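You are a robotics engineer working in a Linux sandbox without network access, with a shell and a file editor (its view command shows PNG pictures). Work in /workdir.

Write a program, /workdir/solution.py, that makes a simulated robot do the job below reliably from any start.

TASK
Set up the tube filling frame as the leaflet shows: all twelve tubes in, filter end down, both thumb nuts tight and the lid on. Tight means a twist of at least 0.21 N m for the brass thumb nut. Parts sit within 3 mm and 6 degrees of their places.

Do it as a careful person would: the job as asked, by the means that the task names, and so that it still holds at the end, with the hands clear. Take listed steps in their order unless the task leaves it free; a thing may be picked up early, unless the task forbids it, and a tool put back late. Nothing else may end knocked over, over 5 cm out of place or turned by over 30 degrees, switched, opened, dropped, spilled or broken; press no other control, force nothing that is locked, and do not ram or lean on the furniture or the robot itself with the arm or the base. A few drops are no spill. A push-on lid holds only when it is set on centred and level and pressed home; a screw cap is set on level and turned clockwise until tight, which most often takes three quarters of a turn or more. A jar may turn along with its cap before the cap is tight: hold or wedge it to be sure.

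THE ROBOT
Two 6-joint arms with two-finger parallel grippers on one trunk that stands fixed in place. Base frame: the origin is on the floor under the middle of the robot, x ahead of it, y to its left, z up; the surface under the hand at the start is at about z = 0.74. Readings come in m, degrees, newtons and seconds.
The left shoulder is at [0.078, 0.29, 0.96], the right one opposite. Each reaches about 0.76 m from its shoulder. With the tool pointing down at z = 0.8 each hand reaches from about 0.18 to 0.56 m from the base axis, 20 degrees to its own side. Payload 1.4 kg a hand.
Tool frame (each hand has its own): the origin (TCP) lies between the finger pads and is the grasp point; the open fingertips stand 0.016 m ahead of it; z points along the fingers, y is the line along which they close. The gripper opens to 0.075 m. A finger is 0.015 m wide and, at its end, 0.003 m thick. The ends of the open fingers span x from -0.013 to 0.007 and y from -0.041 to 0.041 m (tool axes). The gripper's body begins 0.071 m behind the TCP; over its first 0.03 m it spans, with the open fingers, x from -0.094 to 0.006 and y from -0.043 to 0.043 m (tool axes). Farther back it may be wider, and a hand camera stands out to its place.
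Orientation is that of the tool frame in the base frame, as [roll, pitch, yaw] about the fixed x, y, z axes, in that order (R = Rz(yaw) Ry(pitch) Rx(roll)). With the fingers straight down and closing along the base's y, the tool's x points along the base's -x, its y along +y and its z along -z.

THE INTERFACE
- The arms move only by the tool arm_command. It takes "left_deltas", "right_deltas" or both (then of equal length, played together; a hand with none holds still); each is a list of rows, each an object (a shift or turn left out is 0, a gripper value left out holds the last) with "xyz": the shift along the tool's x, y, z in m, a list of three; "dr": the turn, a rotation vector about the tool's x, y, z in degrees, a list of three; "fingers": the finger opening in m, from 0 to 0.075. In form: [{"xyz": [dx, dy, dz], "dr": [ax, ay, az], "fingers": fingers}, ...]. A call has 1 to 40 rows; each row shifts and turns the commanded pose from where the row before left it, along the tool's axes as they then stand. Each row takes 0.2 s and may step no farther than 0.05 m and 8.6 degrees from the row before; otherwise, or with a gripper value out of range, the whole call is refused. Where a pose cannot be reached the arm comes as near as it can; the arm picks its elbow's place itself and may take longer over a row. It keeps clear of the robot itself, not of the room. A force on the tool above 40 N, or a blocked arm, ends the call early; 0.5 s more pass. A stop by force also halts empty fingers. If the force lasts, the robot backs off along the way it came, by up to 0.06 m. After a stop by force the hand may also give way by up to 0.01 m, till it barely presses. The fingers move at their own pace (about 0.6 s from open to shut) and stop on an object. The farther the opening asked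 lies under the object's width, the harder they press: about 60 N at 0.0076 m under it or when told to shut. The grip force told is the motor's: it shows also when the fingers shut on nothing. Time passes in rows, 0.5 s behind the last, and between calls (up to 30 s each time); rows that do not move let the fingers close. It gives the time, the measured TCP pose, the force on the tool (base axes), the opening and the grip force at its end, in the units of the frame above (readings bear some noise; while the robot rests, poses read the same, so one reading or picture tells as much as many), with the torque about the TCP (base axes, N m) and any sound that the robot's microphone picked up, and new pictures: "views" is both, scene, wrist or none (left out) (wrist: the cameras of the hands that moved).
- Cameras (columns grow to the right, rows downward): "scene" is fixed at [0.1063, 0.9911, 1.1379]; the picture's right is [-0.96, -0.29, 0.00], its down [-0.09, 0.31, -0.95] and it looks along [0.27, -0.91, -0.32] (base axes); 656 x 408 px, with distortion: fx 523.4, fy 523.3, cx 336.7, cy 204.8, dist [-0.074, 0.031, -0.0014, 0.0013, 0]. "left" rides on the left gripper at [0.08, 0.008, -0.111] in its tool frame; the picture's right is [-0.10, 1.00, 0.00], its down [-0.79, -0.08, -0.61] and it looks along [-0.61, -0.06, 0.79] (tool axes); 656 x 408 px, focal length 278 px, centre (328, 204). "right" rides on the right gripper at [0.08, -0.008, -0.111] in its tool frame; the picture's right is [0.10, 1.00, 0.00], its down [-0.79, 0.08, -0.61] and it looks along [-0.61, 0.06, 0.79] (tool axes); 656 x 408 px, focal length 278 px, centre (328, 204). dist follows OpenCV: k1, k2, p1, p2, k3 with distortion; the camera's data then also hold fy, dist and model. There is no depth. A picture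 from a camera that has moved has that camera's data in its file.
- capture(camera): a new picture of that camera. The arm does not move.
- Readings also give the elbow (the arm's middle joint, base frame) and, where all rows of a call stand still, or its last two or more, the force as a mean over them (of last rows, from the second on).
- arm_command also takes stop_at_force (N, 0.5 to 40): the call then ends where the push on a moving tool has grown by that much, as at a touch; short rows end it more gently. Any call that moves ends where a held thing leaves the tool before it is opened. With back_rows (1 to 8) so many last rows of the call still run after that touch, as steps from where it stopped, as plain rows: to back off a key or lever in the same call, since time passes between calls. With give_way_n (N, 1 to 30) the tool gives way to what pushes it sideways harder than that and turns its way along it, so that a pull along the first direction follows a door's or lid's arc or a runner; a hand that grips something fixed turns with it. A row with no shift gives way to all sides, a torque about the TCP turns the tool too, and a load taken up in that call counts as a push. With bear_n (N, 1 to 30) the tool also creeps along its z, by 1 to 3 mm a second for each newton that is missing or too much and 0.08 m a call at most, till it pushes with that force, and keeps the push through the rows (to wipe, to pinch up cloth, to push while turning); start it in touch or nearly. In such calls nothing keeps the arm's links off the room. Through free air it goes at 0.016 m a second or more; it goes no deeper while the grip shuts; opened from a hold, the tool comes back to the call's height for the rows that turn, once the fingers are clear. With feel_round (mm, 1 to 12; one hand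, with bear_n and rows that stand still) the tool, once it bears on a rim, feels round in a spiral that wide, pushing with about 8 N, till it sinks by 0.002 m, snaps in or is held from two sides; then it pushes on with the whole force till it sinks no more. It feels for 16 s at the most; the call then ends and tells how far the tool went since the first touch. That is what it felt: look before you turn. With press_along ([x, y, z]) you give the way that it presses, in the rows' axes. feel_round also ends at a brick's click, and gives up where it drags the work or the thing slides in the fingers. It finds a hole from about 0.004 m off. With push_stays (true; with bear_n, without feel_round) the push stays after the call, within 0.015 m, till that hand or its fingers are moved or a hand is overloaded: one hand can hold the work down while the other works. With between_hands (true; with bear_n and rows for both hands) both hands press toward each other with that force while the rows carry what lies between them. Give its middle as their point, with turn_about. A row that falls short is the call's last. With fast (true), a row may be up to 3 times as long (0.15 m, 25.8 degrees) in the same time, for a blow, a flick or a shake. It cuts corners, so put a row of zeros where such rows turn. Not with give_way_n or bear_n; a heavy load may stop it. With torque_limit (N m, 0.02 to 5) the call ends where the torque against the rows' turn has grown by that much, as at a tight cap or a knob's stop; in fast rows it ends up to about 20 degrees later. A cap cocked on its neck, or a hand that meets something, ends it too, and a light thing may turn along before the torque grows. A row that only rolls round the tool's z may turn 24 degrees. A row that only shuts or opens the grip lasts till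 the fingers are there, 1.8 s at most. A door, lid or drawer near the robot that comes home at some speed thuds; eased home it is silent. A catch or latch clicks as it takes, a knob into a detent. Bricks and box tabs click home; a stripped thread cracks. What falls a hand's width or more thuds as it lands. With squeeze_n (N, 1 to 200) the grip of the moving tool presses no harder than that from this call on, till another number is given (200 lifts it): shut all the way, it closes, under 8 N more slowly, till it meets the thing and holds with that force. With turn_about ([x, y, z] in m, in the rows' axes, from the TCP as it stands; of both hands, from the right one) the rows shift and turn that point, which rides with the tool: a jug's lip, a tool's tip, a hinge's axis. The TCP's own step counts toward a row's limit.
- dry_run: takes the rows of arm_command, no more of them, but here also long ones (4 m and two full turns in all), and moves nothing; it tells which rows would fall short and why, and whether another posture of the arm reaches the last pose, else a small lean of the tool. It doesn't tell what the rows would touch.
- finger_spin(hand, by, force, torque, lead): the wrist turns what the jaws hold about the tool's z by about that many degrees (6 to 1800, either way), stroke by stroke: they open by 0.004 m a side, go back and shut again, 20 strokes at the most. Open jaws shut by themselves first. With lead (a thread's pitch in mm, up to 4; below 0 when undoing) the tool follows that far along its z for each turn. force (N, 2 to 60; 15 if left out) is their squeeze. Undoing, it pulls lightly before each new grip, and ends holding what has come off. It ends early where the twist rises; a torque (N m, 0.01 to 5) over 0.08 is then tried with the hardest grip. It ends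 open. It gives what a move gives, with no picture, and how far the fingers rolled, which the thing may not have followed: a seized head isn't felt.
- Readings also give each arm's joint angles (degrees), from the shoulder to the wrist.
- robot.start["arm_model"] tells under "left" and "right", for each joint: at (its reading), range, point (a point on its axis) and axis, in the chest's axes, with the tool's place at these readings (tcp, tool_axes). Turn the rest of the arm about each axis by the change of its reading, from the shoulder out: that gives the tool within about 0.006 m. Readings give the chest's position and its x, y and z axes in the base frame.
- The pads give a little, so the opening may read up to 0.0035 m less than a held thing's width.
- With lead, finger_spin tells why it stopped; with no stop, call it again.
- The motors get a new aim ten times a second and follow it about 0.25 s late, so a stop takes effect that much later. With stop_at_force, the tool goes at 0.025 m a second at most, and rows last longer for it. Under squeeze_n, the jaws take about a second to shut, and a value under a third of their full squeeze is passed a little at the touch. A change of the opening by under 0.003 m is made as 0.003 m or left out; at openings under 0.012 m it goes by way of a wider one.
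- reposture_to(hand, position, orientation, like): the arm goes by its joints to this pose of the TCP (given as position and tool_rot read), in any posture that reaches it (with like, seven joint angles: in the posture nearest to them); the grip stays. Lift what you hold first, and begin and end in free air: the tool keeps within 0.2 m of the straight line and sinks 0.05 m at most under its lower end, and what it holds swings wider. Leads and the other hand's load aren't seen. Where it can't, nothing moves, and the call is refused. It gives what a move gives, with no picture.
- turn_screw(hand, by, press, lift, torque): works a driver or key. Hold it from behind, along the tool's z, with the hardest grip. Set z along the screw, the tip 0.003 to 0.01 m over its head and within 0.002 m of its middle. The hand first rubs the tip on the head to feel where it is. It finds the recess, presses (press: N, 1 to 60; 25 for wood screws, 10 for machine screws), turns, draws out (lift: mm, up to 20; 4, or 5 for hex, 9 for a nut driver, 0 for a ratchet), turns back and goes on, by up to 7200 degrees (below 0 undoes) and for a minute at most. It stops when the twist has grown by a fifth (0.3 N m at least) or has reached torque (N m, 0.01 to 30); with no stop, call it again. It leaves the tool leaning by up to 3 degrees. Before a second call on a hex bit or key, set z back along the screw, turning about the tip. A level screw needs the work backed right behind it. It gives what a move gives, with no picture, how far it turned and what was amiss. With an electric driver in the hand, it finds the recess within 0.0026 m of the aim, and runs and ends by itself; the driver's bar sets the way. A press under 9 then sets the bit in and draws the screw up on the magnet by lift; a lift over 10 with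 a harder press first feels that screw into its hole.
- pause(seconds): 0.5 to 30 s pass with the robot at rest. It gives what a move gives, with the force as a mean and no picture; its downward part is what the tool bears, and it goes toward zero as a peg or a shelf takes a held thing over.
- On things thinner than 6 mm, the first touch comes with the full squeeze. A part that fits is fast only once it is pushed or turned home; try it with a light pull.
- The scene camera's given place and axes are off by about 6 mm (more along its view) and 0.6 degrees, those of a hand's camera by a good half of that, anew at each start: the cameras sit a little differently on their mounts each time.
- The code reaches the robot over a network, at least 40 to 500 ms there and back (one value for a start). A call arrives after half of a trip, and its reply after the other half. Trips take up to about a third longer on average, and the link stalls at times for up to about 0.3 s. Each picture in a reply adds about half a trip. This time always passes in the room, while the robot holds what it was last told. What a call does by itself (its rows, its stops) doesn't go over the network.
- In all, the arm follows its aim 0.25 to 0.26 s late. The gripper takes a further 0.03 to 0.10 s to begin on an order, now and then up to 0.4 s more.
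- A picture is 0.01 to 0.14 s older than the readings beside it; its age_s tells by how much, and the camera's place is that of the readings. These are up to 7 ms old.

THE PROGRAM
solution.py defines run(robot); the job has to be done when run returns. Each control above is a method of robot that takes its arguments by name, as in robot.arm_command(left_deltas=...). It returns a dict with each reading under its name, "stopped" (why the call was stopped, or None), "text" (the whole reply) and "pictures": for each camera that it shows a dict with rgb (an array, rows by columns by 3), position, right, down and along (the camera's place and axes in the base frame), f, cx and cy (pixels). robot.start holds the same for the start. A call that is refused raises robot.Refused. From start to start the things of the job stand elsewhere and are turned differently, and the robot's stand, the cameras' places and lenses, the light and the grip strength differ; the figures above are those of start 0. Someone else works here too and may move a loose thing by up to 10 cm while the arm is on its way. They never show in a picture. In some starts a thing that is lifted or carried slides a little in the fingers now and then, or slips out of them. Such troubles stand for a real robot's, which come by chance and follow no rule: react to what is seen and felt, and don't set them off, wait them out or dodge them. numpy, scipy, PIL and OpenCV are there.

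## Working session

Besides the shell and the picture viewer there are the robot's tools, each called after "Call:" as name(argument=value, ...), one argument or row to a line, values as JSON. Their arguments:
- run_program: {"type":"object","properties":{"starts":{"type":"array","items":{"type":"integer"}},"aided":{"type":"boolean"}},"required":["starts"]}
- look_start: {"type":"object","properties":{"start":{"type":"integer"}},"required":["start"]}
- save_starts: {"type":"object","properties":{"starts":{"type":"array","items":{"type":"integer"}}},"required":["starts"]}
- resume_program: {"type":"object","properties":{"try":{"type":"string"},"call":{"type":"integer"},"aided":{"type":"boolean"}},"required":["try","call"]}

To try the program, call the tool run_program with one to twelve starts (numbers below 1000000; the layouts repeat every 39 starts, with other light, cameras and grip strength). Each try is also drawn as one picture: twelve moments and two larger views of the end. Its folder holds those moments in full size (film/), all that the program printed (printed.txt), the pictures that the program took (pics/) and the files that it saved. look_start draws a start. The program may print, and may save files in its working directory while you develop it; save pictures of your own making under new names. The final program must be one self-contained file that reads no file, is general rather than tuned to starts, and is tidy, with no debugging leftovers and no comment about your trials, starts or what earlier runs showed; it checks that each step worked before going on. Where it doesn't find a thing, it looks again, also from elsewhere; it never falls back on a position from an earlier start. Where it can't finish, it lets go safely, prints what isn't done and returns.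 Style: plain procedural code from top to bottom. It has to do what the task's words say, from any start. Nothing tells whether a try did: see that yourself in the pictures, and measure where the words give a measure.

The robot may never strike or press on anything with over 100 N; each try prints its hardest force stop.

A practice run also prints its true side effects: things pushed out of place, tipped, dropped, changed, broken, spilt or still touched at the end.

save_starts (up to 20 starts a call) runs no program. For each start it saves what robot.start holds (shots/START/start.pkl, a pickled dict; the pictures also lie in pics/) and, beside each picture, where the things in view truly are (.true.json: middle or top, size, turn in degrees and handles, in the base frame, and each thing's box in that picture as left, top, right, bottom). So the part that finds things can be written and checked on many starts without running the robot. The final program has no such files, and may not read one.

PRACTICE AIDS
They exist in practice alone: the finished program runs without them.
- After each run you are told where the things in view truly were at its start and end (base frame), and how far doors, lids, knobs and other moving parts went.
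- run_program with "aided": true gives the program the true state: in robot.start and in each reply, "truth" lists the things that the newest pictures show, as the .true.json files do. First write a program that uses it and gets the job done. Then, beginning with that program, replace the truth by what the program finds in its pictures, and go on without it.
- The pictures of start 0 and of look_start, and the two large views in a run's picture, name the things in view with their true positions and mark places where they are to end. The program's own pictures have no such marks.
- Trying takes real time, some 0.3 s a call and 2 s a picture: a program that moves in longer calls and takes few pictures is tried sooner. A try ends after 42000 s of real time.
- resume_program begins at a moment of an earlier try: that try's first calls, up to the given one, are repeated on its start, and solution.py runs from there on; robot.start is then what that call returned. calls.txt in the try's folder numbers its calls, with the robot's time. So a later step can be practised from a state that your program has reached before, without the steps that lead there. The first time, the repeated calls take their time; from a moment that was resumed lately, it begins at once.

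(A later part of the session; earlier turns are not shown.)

```bash
cd /workdir; cat solution.py; ls src dev | head -120; wc -l src/*.py
```

```text
import sys;sys.path.insert(0,'/workdir/dev')
from x_nut import run
dev:
__pycache__
ba.py
ba0.pkl
ba1.pkl
ba2.pkl
build.py
cal0.pkl
cal0.py
calls.py
dbg.py
e1.py
e2.py
e3.py
e4.py
ed.py
exp0.py
fing.pkl
harness.py
kin.py
layouts.pkl
main.py
mock.py
mont.py
msgs.py
pool.pkl
rob.py
rp.py
sim.py
sim2.py
sim2_a.txt
sm.py
sv.py
t1.py
t10.py
t11.py
t12.py
t13.py
t14.py
t15.py
t16.py
t17.py
t18.py
t19.py
t2.py
t20.py
t21.py
t22.py
t23.py
t24.py
t25.py
t26.py
t27.py
t28.py
t29.py
t3.py
t30.py
t31.py
t32.py
t33.py
t34.py
t35.py
t36.py
t37.py
t38.py
t39.py
t4.py
t40.py
t41.py
t42.py
t43.py
t44.py
t45.py
t46.py
t47.py
t48.py
t49.py
t5.py
t50.py
t51.py
t52.py
t53.py
t54.py
t55.py
t56.py
t6.py
t60.py
t61.py
t62.py
t63.py
t64.py
t65.py
t66.py
t67.py
t68.py
t69.py
t7.py
t8.py
t9.py
x_nut.py
x_pinch.py

src:
a_core.py
b_see.py
c_space.py
d_move.py
e_plan.py
f_watch.py
g_job.py
h_end.py
   345 src/a_core.py
   495 src/b_see.py
   224 src/c_space.py
   229 src/d_move.py
   416 src/e_plan.py
   167 src/f_watch.py
   358 src/g_job.py
   130 src/h_end.py
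  2364 total
```

```bash
cd /workdir; cat dev/x_nut.py; cat dev/t69.py
```

```text
import harness,numpy as np,traceback
def tip(m,name,rng):
    """take a nut and let it go askew just over the table"""
    S=m.S;tk,hd,_=m.GRASPS['nut']
    for _ in range(3):
        pc=m.pick_costs(name,m.obstacles());hand=min(pc,key=lambda h:pc[h][:4].min())
        if pc[hand][:4].min()>=20: return False
        if m.pick(hand,name,m.grasp_poses(name,*m.best(pc[hand][:4]))): break
    maps=m.obstacles();room=m.distance_from(m.part_heights(m.standing())>0);best=(99,)
    for i in range(400):
        c=m.flat(*rng.uniform((300,-500),(620,500)),rng.uniform(0,6.28));g=c@m.shift(0,0,9)@m.turn(1,-42*m.DEG)@m.inverse(S['pose'][name])
        if room[m.cells(c[:3,3])]<75 or S['inland'][m.cells(c[:3,3])]<70: continue
        k=m.pose_costs(hand,np.array([g,m.shift(0,0,60)@g]),46,maps).max()
        if k<3: best=(k,g);break
    if best[0]>20: m.put_on_table(hand,name,m.grasp_costs(name));return False
    g=best[1];m.make_room(hand,[g]);m.come_down(hand,g);p=m.where(name);m.let_go(hand,name,None,m.flat(p[0,3],p[1,3]),m.on_table(2,2));return True
def erect(m,name):
    S=m.S;hand=m.carrier(name)
    if hand: m.put_on_table(hand,name,m.grasp_costs(name));return False
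    if m.where(name)[2,2]>.9: return True
    c,hand,grasp=m.relay_plan(name,m.grasp_costs(name));m.trace('ERECT',round(c,1),'axis',m.where(name)[:3,2],'reach',round(m.reach_to(name)),hand and np.degrees(np.arccos(-(m.where(name)@grasp[0])[2,2])).round(),hand and np.degrees(np.arcsin(grasp[0][2,0])).round())
    if not hand: raise RuntimeError('no plan')
    m.pick(hand,name,grasp);return False
def clear(m,name):
    for h in m.SIDE:
        for n in m.children(h): m.put_on_table(h,n,m.grasp_costs(n),m.lane_to(name)[0])
    if m.pinch_plan(name)[1] and not m.lane_to(name)[1]: return True
    lane,ns=m.lane_to(name)
    if not any(m.set_aside(o,m.grasp_costs(o),lane) for o in ns): m.bring_in(ns[0])
def body(m,out,hook=None):
    S=m.S;DEG=m.DEG;far=max(m.NUTS,key=m.reach_to);rng=np.random.default_rng(int(abs(S['mount']['left'][0,3])*1e4)+int(abs(S['arms'][0])*1e6))
    if m.reach_to(far)>700:
        name=far;m.persist(lambda:clear(m,name));home=m.where(name)[:2,3].copy()
        for i in range(12):
            _,hand,hold,stretch=m.pinch_plan(name);back=m.shift(*20*m.unit(stretch));away=-m.unit(stretch);deep=(2,3.5,2,1)[i%4];hold=m.shift(*deep*away)@hold
            def tell(t): R=S['reply'];d=m.apply(m.tool(hand),(1,0,16))-m.where(name)[:3,3];m.trace(' ',t,f"r {d[:2]@away:.1f} l {d[:2]@(-away[1],away[0]):.1f} z {d[2]:.1f} tilt {np.degrees(np.arccos(-m.tool(hand)[2,2])):.0f} open {S['opening'][hand]:.1f}")
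            m.trace('PINCH',round(m.reach_to(name)),deep);m.make_room(hand,[m.upright(name)@hold]);m.approach(hand,name,m.inverse(m.where(name))@back@m.upright(name)@hold,26)
            m.come_down(hand,back@m.upright(name)@hold);m.observe(m.picture(hand));m.slide(hand,m.upright(name)@hold,3,rest=2);m.settle(hand,m.upright(name)@hold,(1,0,16),1.2);tell('blind')
            m.picture(hand);t0=m.tool(hand);mv=home-m.where(name)[:2,3]
            m.set_fingers(hand,0,6,look=True,squeeze_n=20);tell('shut');ok=9<S['opening'][hand]<16 or bool(hook)
            try:
                if ok: m.slide(hand,m.shift(0,0,6)@t0,4);m.slide(hand,m.shift(*-30*away,6)@t0,4,look=True);tell('lift');m.slide(hand,m.shift(*mv,6)@t0,4);m.slide(hand,m.shift(*mv,0)@t0,4,rest=2);tell('down')
            except RuntimeError: tell('LOST');ok=False
            m.set_fingers(hand,26,4,look=True);m.set_pose(name,None,m.shift(*(m.tool(hand)-t0)[:2,3])@m.where(name),m.on_table(2,6))
            m.slide(hand,m.shift(*-25*away,2)@m.tool(hand),6)
            if name not in m.observe(m.rise(hand,look=True))['shown']: m.locate(name)
            up=m.where(name)[2,2]>.9;m.trace('RESULT',ok,up);out.append(f'{deep}:{int(ok)}{int(up)}')
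            if not up: break
    name=min(m.NUTS,key=m.reach_to)
    for i in range(5):
        if not tip(m,name,rng): out.append('notip');continue
        if hook: hook(name)
        m.clear_doubts();z=m.where(name)[2,2];m.trace('TIPPED',round(z,2));m.persist(lambda n:erect(m,n),name);out.append(f'z{z:.1f}ok')
def run(robot):
    m,P=harness.load(robot);m.begin(P);m.survey();m.S['surveyed']=1;out=[];m.print=lambda *a:m.trace('PRINT',' '.join(map(str,a))[:60])
    try: body(m,out)
    except RuntimeError as e: out.append(str(e))
    except Exception: print(traceback.format_exc()[-300:])
    harness.save(m);print(*out)
"""mock run of an experiment's body: t69.py MODULE RUN"""
import sys,build,sim,importlib,traceback
from dbg import *
x=importlib.import_module(sys.argv[1]);out=[];m.trace=lambda *a:a[0] in('ERECT',) and print(*a)
class Done(Exception): pass
def sb():
    rng=np.random.default_rng(1)
    def hook(n): m.S['pose'][n]=m.S['pose'][n]@m.tipped_poses(n)[rng.integers(24)]
    try: x.body(m,out,hook)
    except Exception: traceback.print_exc()
    print(out);sys.exit()
m.station_base=sb;sim.dry(sys.argv[2])
```

```bash
cd /workdir; cat src/e_plan.py
```

```text
# ---------------------------------------------------------------- grasps and seats

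IMPOSSIBLE = 20
WIDTH = {"base": 8, "pad": 56, "block": 56, "tray": 56, "tube": 8, "sleeve": 22, "nut": 28.5, "lid": 20}
OPENING = {"base": 32, "pad": 75, "block": 75, "tray": 75, "tube": 22, "sleeve": 40, "nut": 46, "lid": 40}
# what a part rests on in the frame, at which places and height, and how far it goes down to get there
SEATS = {
    "pad": ("base", [(0, 0)], 16, POST_TOP - 16),
    "block": ("base", [(0, 0)], 24, POST_TOP - 24),
    "tube": ("block", BLOCK_HOLES, 0, 30),
    "sleeve": ("base", [(x, 0) for x in POSTS], 54, POST_TOP - 54),
    "tray": ("base", [(0, 0)], 125, POST_TOP - 125),
    "nut": ("base", [(x, 0) for x in POSTS], 141, POST_TOP - 141),
    "lid": ("tray", [(0, 0)], 17.5, 6),
}
YAWS = np.arange(0, 360, 15)
PINCH_OPENING = 26


def gripping(x, lowest, yaw, tilt, lean=0):
    """A tool pose with the pads about a point this far ahead of a part's middle, and the lower tip at this height."""
    pose = pointing(0, 0, 0, 0, tilt, lean)
    tips = apply(pose, corners((-5, -39, 16), (7, 39, 16)))
    return turn(2, yaw * DEG) @ shift(x - 6 * pose[0, 2], -6 * pose[1, 2], lowest - tips[:, 2].min()) @ pose


def grasp_table(part):
    """The tool's poses on a part as it takes it and as it then holds it, and what each grasp costs."""
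    tilts = (-8, 0, 9, 18, 27, 36, 44)
    rows = {
        "tube": [(0, 72, 0, t, 0, abs(t - 16) / 20) for t in (10, 16, 23, 30, 36, 42, 47)],
        "sleeve": [(-3, np.clip(1.3 * t, 38, 52), 0, t, 0, abs(t - 20) / 30) for t in (0, 10, 20, 30, 40, 50, 58, 68)],
        "nut": [(-2.5, 15.5, 0, t, 0, abs(t - 10) / 25) for t in (0, 10, 20, 30, 40, 49, 56)]
        + [(-2.5 * np.sign(t), 14, 0, t, 0, 2 + abs(t) / 25) for t in (-70, -55, -42, -30, 64, 76)],
        "lid": [(-2, 12.5, yaw, t, 0, t / 40) for yaw in YAWS[:12] for t in (0, 15, 30, 42, 53)],
        "pad": [(x, 1.5, 0, t, 0, abs(t) / 40 + abs(x) / 70) for x in (2, -30, -58) for t in tilts],
        "block": [(x, 6 - abs(lean) / 4, 0, t, lean, abs(t) / 40 + abs(x) / 30 + abs(lean) / 8)
                  for x in (2, -25) for t in tilts for lean in (0, -8, 8, -15, 15)],
        "tray": [(x, 2.5, 0, t, lean, abs(t) / 40 + abs(x) / 30 + abs(lean) / 6)
                 for x in (0, -35) for t in tilts for lean in (0, -9, 9)],
    }[part]
    taking = np.array([gripping(*row[:5]) for row in rows])
    return taking, taking @ turn(0, -np.array(rows)[:, 4] * DEG), np.array(rows)[:, 5]


GRASPS = {part: grasp_table(part) for part in SEATS}


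def symmetries(name):
    return turn(2, (YAWS if kind(name) in ("tube", "sleeve", "nut") else np.array([0, 180])) * DEG)


def spun(name, poses, grasps):
    """Tool poses for part poses, by grasp and by the turns that leave the part the same."""
    return poses[..., None, None, :, :] @ (symmetries(name) @ grasps[:, None])


def pose_costs(hand, poses, opening=0, maps=None):
    """What tool poses cost for being near the joints' limits, near postures that failed, and near things in the maps."""
    angles = true_joints(hand, poses)
    room = joint_room(hand, angles) / DEG
    costs = np.where(room > 0, 1.5 * ramp(room, 16, 0) ** 2, IMPOSSIBLE - room / 4)
    costs += 0.15 * abs(angles[..., 4:]).sum(-1)
    for failed_hand, posture in S["failures"][1:]:
        costs += 2 * (failed_hand == hand) * ramp(length(angles - posture), 25 * DEG, 10 * DEG)
    if maps is not None and (room > 0).any():
        points = hand_points(hand, opening)
        touching, near = (crowding(hand, angles[room > 0], points, maps, level) for level in (0, 1))
        costs[room > 0] += IMPOSSIBLE * (touching > 0) + np.minimum(near / 60, 2)
    return costs


def table_costs(hand, name, poses, grasps, maps=None):
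    """The cost of taking a part from, or setting it on, these poses; by pose, grasp and turn."""
    tools = spun(name, poses, grasps)
    lifted = shift(0, 0, 30 if kind(name) == "tube" else 15) @ tools
    return np.maximum(pose_costs(hand, tools, OPENING[kind(name)], maps), pose_costs(hand, lifted))


def seat_costs(hand, name, seats, grasps, maps):
    """The cost of seating a part, by seat, grasp and turn, and how far above its seat it has to be let go."""
    tools, depth = spun(name, seats, grasps), SEATS[kind(name)][3]
    sliding = kind(name) in ("pad", "block", "sleeve")
    drops = np.arange(0, 61, 6) if sliding else np.array([8 * (name in TUBES)])
    costs = np.array([pose_costs(hand, shift(0, 0, drop) @ tools, OPENING[kind(name)], maps) + drop / 25
                      for drop in drops])
    return costs.min(0) + pose_costs(hand, shift(0, 0, depth + 10) @ tools), drops[costs.argmin(0)]


def free_seats(name):
    """The places in the frame that are still open to a part. For a tube, those farthest from the hand come first."""
    support, places, height, _ = SEATS[kind(name)]
    taken = [S["pose"][other][:2, 3] for other in children(support) if kind(other) == kind(name) and other != name]
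    seats = np.array([shift(x, y, height) for x, y in places if all(length(spot - (x, y)) > 10 for spot in taken)])
    if kind(name) == "tube":
        distances = length((where(support) @ seats)[:, :3, 3] - SHOULDER[nearer_hand("rack")][:3, 3])
        return seats[[distances.argmax()]]
    return seats


def seat_poses(name):
    """The free seats in the room, also where the part below isn't in the frame yet."""
    support = SEATS[kind(name)][0]
    if support == "base" or seated(support):
        return where(support) @ free_seats(name)
    return where("base") @ shift(0, 0, SEATS[support][2]) @ free_seats(name)


def seated(name):
    return S["parent"].get(name) == SEATS[kind(name)][0]


def nearer_hand(name):
    return "left" if where(name)[1, 3] > 0 else "right"


def in_batches(rate, items):
    """Rate many items a few at a time, which spares memory."""
    return np.concatenate([rate(items[i:i + 200]) for i in range(0, len(items), 200)])


def best(costs):
    return np.unravel_index(costs.argmin(), costs.shape)


def pick_costs(name, maps):
    taking, _, costs = GRASPS[kind(name)]
    return {hand: table_costs(hand, name, where(name), taking, maps) + costs[:, None] for hand in SIDE}


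def grasp_poses(name, grasp, spin):
    """The tool's pose on a part as it takes it and as it then holds it."""
    return [symmetries(name)[spin] @ poses[grasp] for poses in GRASPS[kind(name)][:2]]


def holds_on(name):
    """The tool's pose on a held part as it is and as it was meant to be, and whether these are nearly the same."""
    holds = np.array([inverse(S["pose"][name]), S["hold"][name]])
    return holds, (abs(to_step(inverse(holds[1]) @ holds[0])) < spread(6, 7)).all()


def direct_plan(name):
    """The cheapest way to take a part straight to its seat: cost, hand and grasp."""
    maps, holding, plans = obstacles(), GRASPS[kind(name)][1], []
    for hand, picks in pick_costs(name, maps).items():
        costs = picks + seat_costs(hand, name, seat_poses(name), holding, maps)[0].min((0, 2))[:, None]
        plans.append((costs.min(), hand, grasp_poses(name, *best(costs))))
    return min(plans, key=lambda plan: plan[0])


def grasp_costs(name):
    return {hand: GRASPS[kind(name)][2] for hand in SIDE}


def onward_costs(name):
    """For each hand and grasp, the cost of seating a part that has been taken."""
    _, holding, costs = GRASPS[kind(name)]
    maps = obstacles([name])
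    return {hand: costs + seat_costs(hand, name, seat_poses(name), holding, maps)[0].min((0, 2)) for hand in SIDE}


def outline_points(name):
    _, _, _, _, half_x, half_y, _, _ = SOLIDS[kind(name)][0]
    return lattice((-half_x, -half_y, 0), (half_x, half_y, 0), 18)


def stage_plan(name, holds, onward, keep_clear=None):
    """The best spot on the table to set a part on: cost, hand, number of the hold, and the part's pose there.

    For each hand, holds gives the tool's poses on the held part and their costs.
    """
    taking, maps = GRASPS[kind(name)][0], obstacles([name])
    blocked = (part_heights(standing([name])) > 0) | (S["ground"] > 0)
    room = distance_from(blocked if keep_clear is None else blocked | keep_clear)
    yaws = np.arange(0, np.pi, np.pi / 18) if len(symmetries(name)) == 2 else np.zeros(1)
    spots = flat(*np.meshgrid(np.arange(200, 720, 18), np.arange(-600, 720, 24), yaws)).reshape(-1, 4, 4)
    index = cells(apply(spots, outline_points(name)))
    gaps, inland = room[index].min(1), S["inland"][index].min(1)
    extra = 2 * ramp(gaps, 65, 15) ** 2 + 2 * ramp(inland, 30, -10) ** 2 + length(spots[:, :2, 3] - where(name)[:2, 3]) / 600
    spots, extra = (each[(gaps > 16) & (inland > (-10 if len(yaws) > 1 else 12))] for each in (spots, extra))

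    def rate(chosen, maps):
        sets = [(hand, table_costs(hand, name, spots[chosen], poses, maps) + costs[:, None])
                for hand, (poses, costs) in holds.items() if len(poses)]
        takes = [(table_costs(hand, name, spots[chosen], taking[costs <= costs.min() + 4], maps).min(2)
                  + costs[costs <= costs.min() + 4]).min(1) for hand, costs in onward.items()]
        return sets, extra[chosen] + np.min([costs.min((1, 2)) for _, costs in sets], 0) + 0.5 * np.min(takes, 0)

    plans = [(np.inf, None, None, None)]
    if not len(spots) or not any(len(poses) for poses, _ in holds.values()):
        return plans[0]
    totals = in_batches(lambda chosen: rate(chosen, None)[1], np.arange(len(spots)))
    for spot in np.argsort(totals)[:150]:
        if totals[spot] + 0.5 > min(plan[0] for plan in plans):
            break
        sets, total = rate([spot], maps)
        hand, costs = min(sets, key=lambda each: each[1].min())
        if costs.min() < IMPOSSIBLE:
            _, hold, spin = best(costs)
            plans.append((total[0], hand, hold, spots[spot] @ symmetries(name)[spin]))
    return min(plans, key=lambda plan: plan[0])


def relay_plan(name, onward, keep_clear=None):
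    """The cheapest way to move a part to a better spot: cost, hand and grasp."""
    holding, picks = GRASPS[kind(name)][1], pick_costs(name, obstacles())
    usable = {hand: np.argsort(costs.min(1))[:min(8, (costs.min(1) < IMPOSSIBLE).sum())] for hand, costs in picks.items()}
    holds = {hand: (holding[grasps], picks[hand].min(1)[grasps]) for hand, grasps in usable.items()}
    cost, hand, hold, _ = stage_plan(name, holds, onward, keep_clear)
    if hand is None:
        return cost, None, None
    grasp = usable[hand][hold]
    return cost, hand, grasp_poses(name, grasp, picks[hand][grasp].argmin())


def pinch_plan(name):
    """How to pinch a far nut by its rim: cost, hand, the tool's pose about the nut, and the stretch to bring it in."""
    maps, plans = obstacles([name]), [(IMPOSSIBLE, None, None, None)]
    for hand, slant, roll, distance in itertools.product(SIDE, (0, -15, 15, -30, 30), (-90, 90), (45, 70, 100)):
        yaw = azimuth(hand, where(name)) / DEG + slant
        way = np.array([np.cos(yaw * DEG), np.sin(yaw * DEG)])
        hold = pointing(*-6 * way, 20, yaw, 69) @ turn(2, roll * DEG) @ shift(-1, 0, -16)
        poses = shift(*-np.outer(way, np.linspace(0, distance + 25, 5))) @ upright(name) @ hold
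        cost = pose_costs(hand, poses, PINCH_OPENING, maps).max() + abs(slant) / 30 + 100 / distance
        plans.append((cost, hand, hold, -distance * way))
    return min(plans, key=lambda plan: plan[0])


# ---------------------------------------------------------------- towing

# the height of a post's top, or of the mouth of a post hole
TOW_HEIGHT = {"base": POST_TOP, "pad": 8, "block": 30, "tray": 9}
TOW_STEP = 12


def station_costs(poses):
    """How well the frame could be put together with the base at these poses."""
    def least(hand, x, z, tools, costs):
        return (pose_costs(hand, (poses @ shift(x, 0, z))[:, None] @ np.array(tools)) + costs).min(1)

    def either(name, *arguments):
        return np.min([least(hand, *arguments) + 3 * (hand != nearer_hand(name)) for hand in SIDE], 0)

    tilts, height = np.repeat([0, 10, 20, 27], 2), POST_TOP + 32
    along = [pointing(0, 0, 0, yaw, tilt) for yaw, tilt in zip([0, 180] * 4, tilts)]
    slants = np.repeat([8, 24, 42], 12)
    round_about = [pointing(0, 0, 0, yaw, tilt) for yaw, tilt in zip(np.tile(YAWS[::2], 3), slants)]
    costs = 2 * either("pad", 0, height, along, np.minimum(tilts, 8) / 8 + tilts / 40)
    costs += either("tray", 0, height, along, tilts / 40)
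    for x in POSTS:
        costs += np.min([least(hand, x, height + 10, round_about, (slants / 30) ** 2) for hand in SIDE], 0)
        reach = np.min([length((poses @ shift(x) - SHOULDER[hand])[:, :2, 3]) for hand in SIDE], 0)
        costs += (np.maximum(reach - 490, 0) / 45) ** 2
        costs += least(nearer_hand("rack"), 0.7 * x, 160, round_about, abs(slants - 26) / 15)
    inland = S["inland"][cells(apply(poses, outline_points("base")))].min(1)
    gaps = distance_from(part_heights(["rack"]) > 0)[cells(apply(poses, outline_points("base")))].min(1)
    return costs + 3 * ramp(inland, 20, -25) ** 2 + 4 * ramp(gaps, 70, 10) ** 2


def tow_poses(name):
    """Tool poses for towing, about the point towed, and their costs."""
    if name == "base":
        rows = [(-54 / np.cos(tilt * DEG), yaw, tilt) for yaw in YAWS for tilt in (12, 24, 35, 45, 55)]
        return np.array([pointing(0, 0, *row) for row in rows]), abs(np.array(rows)[:, 2] - 30) / 30
    slants = list(itertools.product((24, 34, 45), (0, 25, 45))) + [(34, 53), (24, 59)]
    rows = [(yaw, tilt, lean) for yaw in YAWS for tilt, size in slants for lean in {size, -size}]
    costs = abs(np.array(rows)[:, 1] - 36) / 30 + abs(np.array(rows)[:, 2]) / 20
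    return np.array([pointing(0, 0, 0, *row) for row in rows]) @ shift(-7, 0, -16), costs


def tow_hold(name, start, end, maps):
    """The best way to hold a part while a point of it is towed: cost, hand, and the tool's pose at the start."""
    poses, costs = tow_poses(name)
    points = np.linspace(start, end, 2 + int(length(end - start) / 45))
    costs = costs + 1.2 * (1 + poses[:, :2, 2] @ unit(end - start) / length(poses[:, :2, 2]))
    tools, plans = shift(*points.T, TOW_HEIGHT[name])[:, None] @ poses, [(np.inf, None, None)]
    for hand in SIDE:
        rough = costs + pose_costs(hand, tools).max(0)
        chosen = np.argsort(rough)[:min(40, (rough < IMPOSSIBLE).sum())]
        if len(chosen):
            fine = costs[chosen] + pose_costs(hand, tools[:, chosen], OPENING["base"] * (name == "base"), maps).max(0)
            plans.append((fine.min(), hand, tools[0, chosen[fine.argmin()]]))
    return min(plans, key=lambda plan: plan[0])


def tow_step(name, states, posts, ways):
    """Where parts (x, y, yaw) get to as the point at a post is towed a step. The base rides on its far end."""
    axes = np.c_[np.cos(states[:, 2]), np.sin(states[:, 2])]
    trail = 215 if name == "base" else 155
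    yaws = states[:, 2] + np.sign(posts) * (axes[:, 0] * ways[:, 1] - axes[:, 1] * ways[:, 0]) * TOW_STEP / trail
    points = states[:, :2] + posts[:, None] * axes + TOW_STEP * ways
    return np.c_[points - posts[:, None] * np.c_[np.cos(yaws), np.sin(yaws)], yaws]


def tow_plan(name, goal_costs, proven):
    """Up to four tows that bring a part to a good pose, and the loose parts that are in their way.

    A tow is its post, its way, and the part's states along it. A plan counts once its last pose is proven.
    """
    maps = obstacles()
    loose = [other for other in children(None) if other not in (name, "rack", "base")
             and min(costs.min() for costs in pick_costs(other, maps).values()) < IMPOSSIBLE]
    room = distance_from((part_heights(standing(loose + family(name))) > 0) | (S["ground"] > 0))
    owners = sum((distance_from(part_heights([other]) > 0) < (38 if name == "base" else 20)) << i
                 for i, other in enumerate(loose)) + np.zeros(GRID_SHAPE, int)
    tolls = np.array([sum(1.5 + (other in LONG_PARTS) for i, other in enumerate(loose) if hit >> i & 1)
                      for hit in range(1 << len(loose))])
    outline, pose, reach = outline_points(name), where(name), 715 if name == "base" else 750
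    needed = min(18, room[cells(apply(pose, outline))].min() - 1)
    beam = [(0.0, np.r_[pose[:2, 3], heading(pose)], 0, [])]
    plans = [(goal_costs(pose[None])[0], 0, [])]
    for _ in range(4):
        origins, posts, angles = (each.ravel() for each in np.meshgrid(range(len(beam)), POSTS, YAWS * DEG))
        ways, hits = np.c_[np.cos(angles), np.sin(angles)], np.array([each[2] for each in beam])[origins]
        paths, alive, ends = [np.array([each[1] for each in beam])[origins]], np.ones(len(origins), bool), []
        reached, least_inland = np.ones((2, len(origins)), bool), -np.inf
        for step in range(22):
            poses = flat(*paths[-1].T)
            points, index = (poses @ shift(posts))[:, :2, 3], cells(apply(poses, outline))
            for i, hand in enumerate(SIDE):
                away = points - SHOULDER[hand][:2, 3]
                reached[i] &= (length(away) < reach) & (length(away) > 240) & ((unit(away) * ways).sum(1) < 0.4)
            pulled = ((points - poses[:, :2, 3]) * ways).sum(1) > -45
            inland = S["inland"][index].min(1)
            alive &= reached.any(0) & pulled & (room[index].min(1) > needed) & (inland > least_inland)
            least_inland = np.maximum(least_inland, np.minimum(-12, inland - 3))
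            hits = hits | np.bitwise_or.reduce(owners[index], 1) * (step > 1)
            ends += [(i, step, hits[i]) for i in np.flatnonzero(alive) if step > 1 and step % 2 == 0]
            paths.append(tow_step(name, paths[-1], posts, ways))
        if not ends:
            break
        paths, (tows, steps, hits) = np.array(paths), np.array(ends).T
        states = paths[steps, tows]
        spent = np.array([each[0] for each in beam])[origins[tows]] + 1 + steps * TOW_STEP / 300
        order = np.argsort(spent + tolls[hits])
        order = order[np.unique((states[order] / (14, 14, 0.13)).round(), axis=0, return_index=True)[1]]
        totals = spent[order] + tolls[hits[order]] + in_batches(goal_costs, flat(*states[order].T))
        ranked = [(total, i, beam[origins[tows[i]]][3] + [(posts[tows[i]], ways[tows[i]], paths[:steps[i] + 1, tows[i]])])
                  for total, i in sorted(zip(totals, order))]
        plans += [(total, hits[i], moves) for total, i, moves in ranked[:300]]
        varied = np.unique([(states[i] / (45, 45, 0.35)).round() for _, i, _ in ranked], axis=0, return_index=True)[1]
        beam = [(spent[i], states[i], hits[i], moves) for _, i, moves in (ranked[k] for k in sorted(varied)[:45])]
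    return first_sound_plan(name, sorted(plans, key=lambda plan: plan[0]), loose, proven)


def tow_ends(post, path):
    return (flat(*path[[0, -1]].T) @ shift(post))[:, :2, 3]


def tow_cost(name, post, path, maps):
    """The cost of a tow, made in halves where no hold serves for all of it, and the states of its first stretch."""
    cost, half = tow_hold(name, *tow_ends(post, path), maps)[0], len(path) // 2
    if cost < IMPOSSIBLE or half < 3:
        return cost / 2 if cost < IMPOSSIBLE else np.inf, path
    cost, stretch = tow_cost(name, post, path[:half + 1], maps)
    return cost if cost == np.inf else cost + 2 + tow_cost(name, post, path[half:], maps)[0], stretch


def first_sound_plan(name, plans, loose, proven):
    """Of plans in the order of their cost, the best whose tows a hand can make."""
    spaces, holds, found = {}, {}, (np.inf, [], [])
    for cost, hit, moves in plans[:400]:
        if cost + 1 > found[0]:
            break
        blockers = [other for i, other in enumerate(loose) if hit >> i & 1]
        if hit not in spaces:
            spaces[hit] = obstacles(family(name) + blockers)
        for post, _, path in moves:
            key = (hit, post, path.tobytes())
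            if cost < found[0]:
                holds[key] = holds.get(key) or tow_cost(name, post, path, spaces[hit])[0]
                cost += holds[key]
        if cost < found[0]:
            cost += proven(flat(*moves[-1][2][-1]) if moves else where(name), spaces[hit])
        if cost < found[0]:
            found = (cost, moves, blockers)
    return found[1:]


def fetch_plan(name):
    """Tows that bring a flat part to where a hand can take it."""
    (taking, _, own), onward = GRASPS[kind(name)], onward_costs(name)
    later = {hand: np.minimum(costs, own + 3 + min(each.min() for each in onward.values()))
             for hand, costs in onward.items()}

    def costs(poses, maps=None):
        return np.min([(table_costs(hand, name, poses, taking, maps).min(-1) + later[hand]).min(-1) for hand in SIDE], 0)

    def proven(pose, maps):
        cost = costs(pose, maps)
        return cost - costs(pose) if cost < IMPOSSIBLE else np.inf

    return tow_plan(name, costs, proven)


def swept(name, moves, margin):
    """The part of the table that a part covers along its tows, with a margin."""
    area = np.zeros(GRID_SHAPE, bool)
    for _, _, path in moves:
        area[cells(apply(flat(*path.T), outline_points(name)))] = True
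    return distance_from(area) < margin




def reach_to(name):
    return length((where(name) - SHOULDER[nearer_hand(name)])[:2, 3])


def lane_to(name):
    """The part of the table that a hand needs to reach for a far part, and the loose parts on it, nearest first."""
    points, area = apply(where(name), outline_points(name)), np.zeros(GRID_SHAPE, bool)
    area[cells(np.linspace(points, points + 160 * unit(SHOULDER[nearer_hand(name)][:3, 3] - points), 12))] = True
    gaps = distance_from(area)
    loose = [other for other in children(None) if other not in (name, "rack", "base")]
    return gaps < 50, sorted((other for other in loose if gaps[part_heights([other]) > 0].min() < 50), key=reach_to)
```

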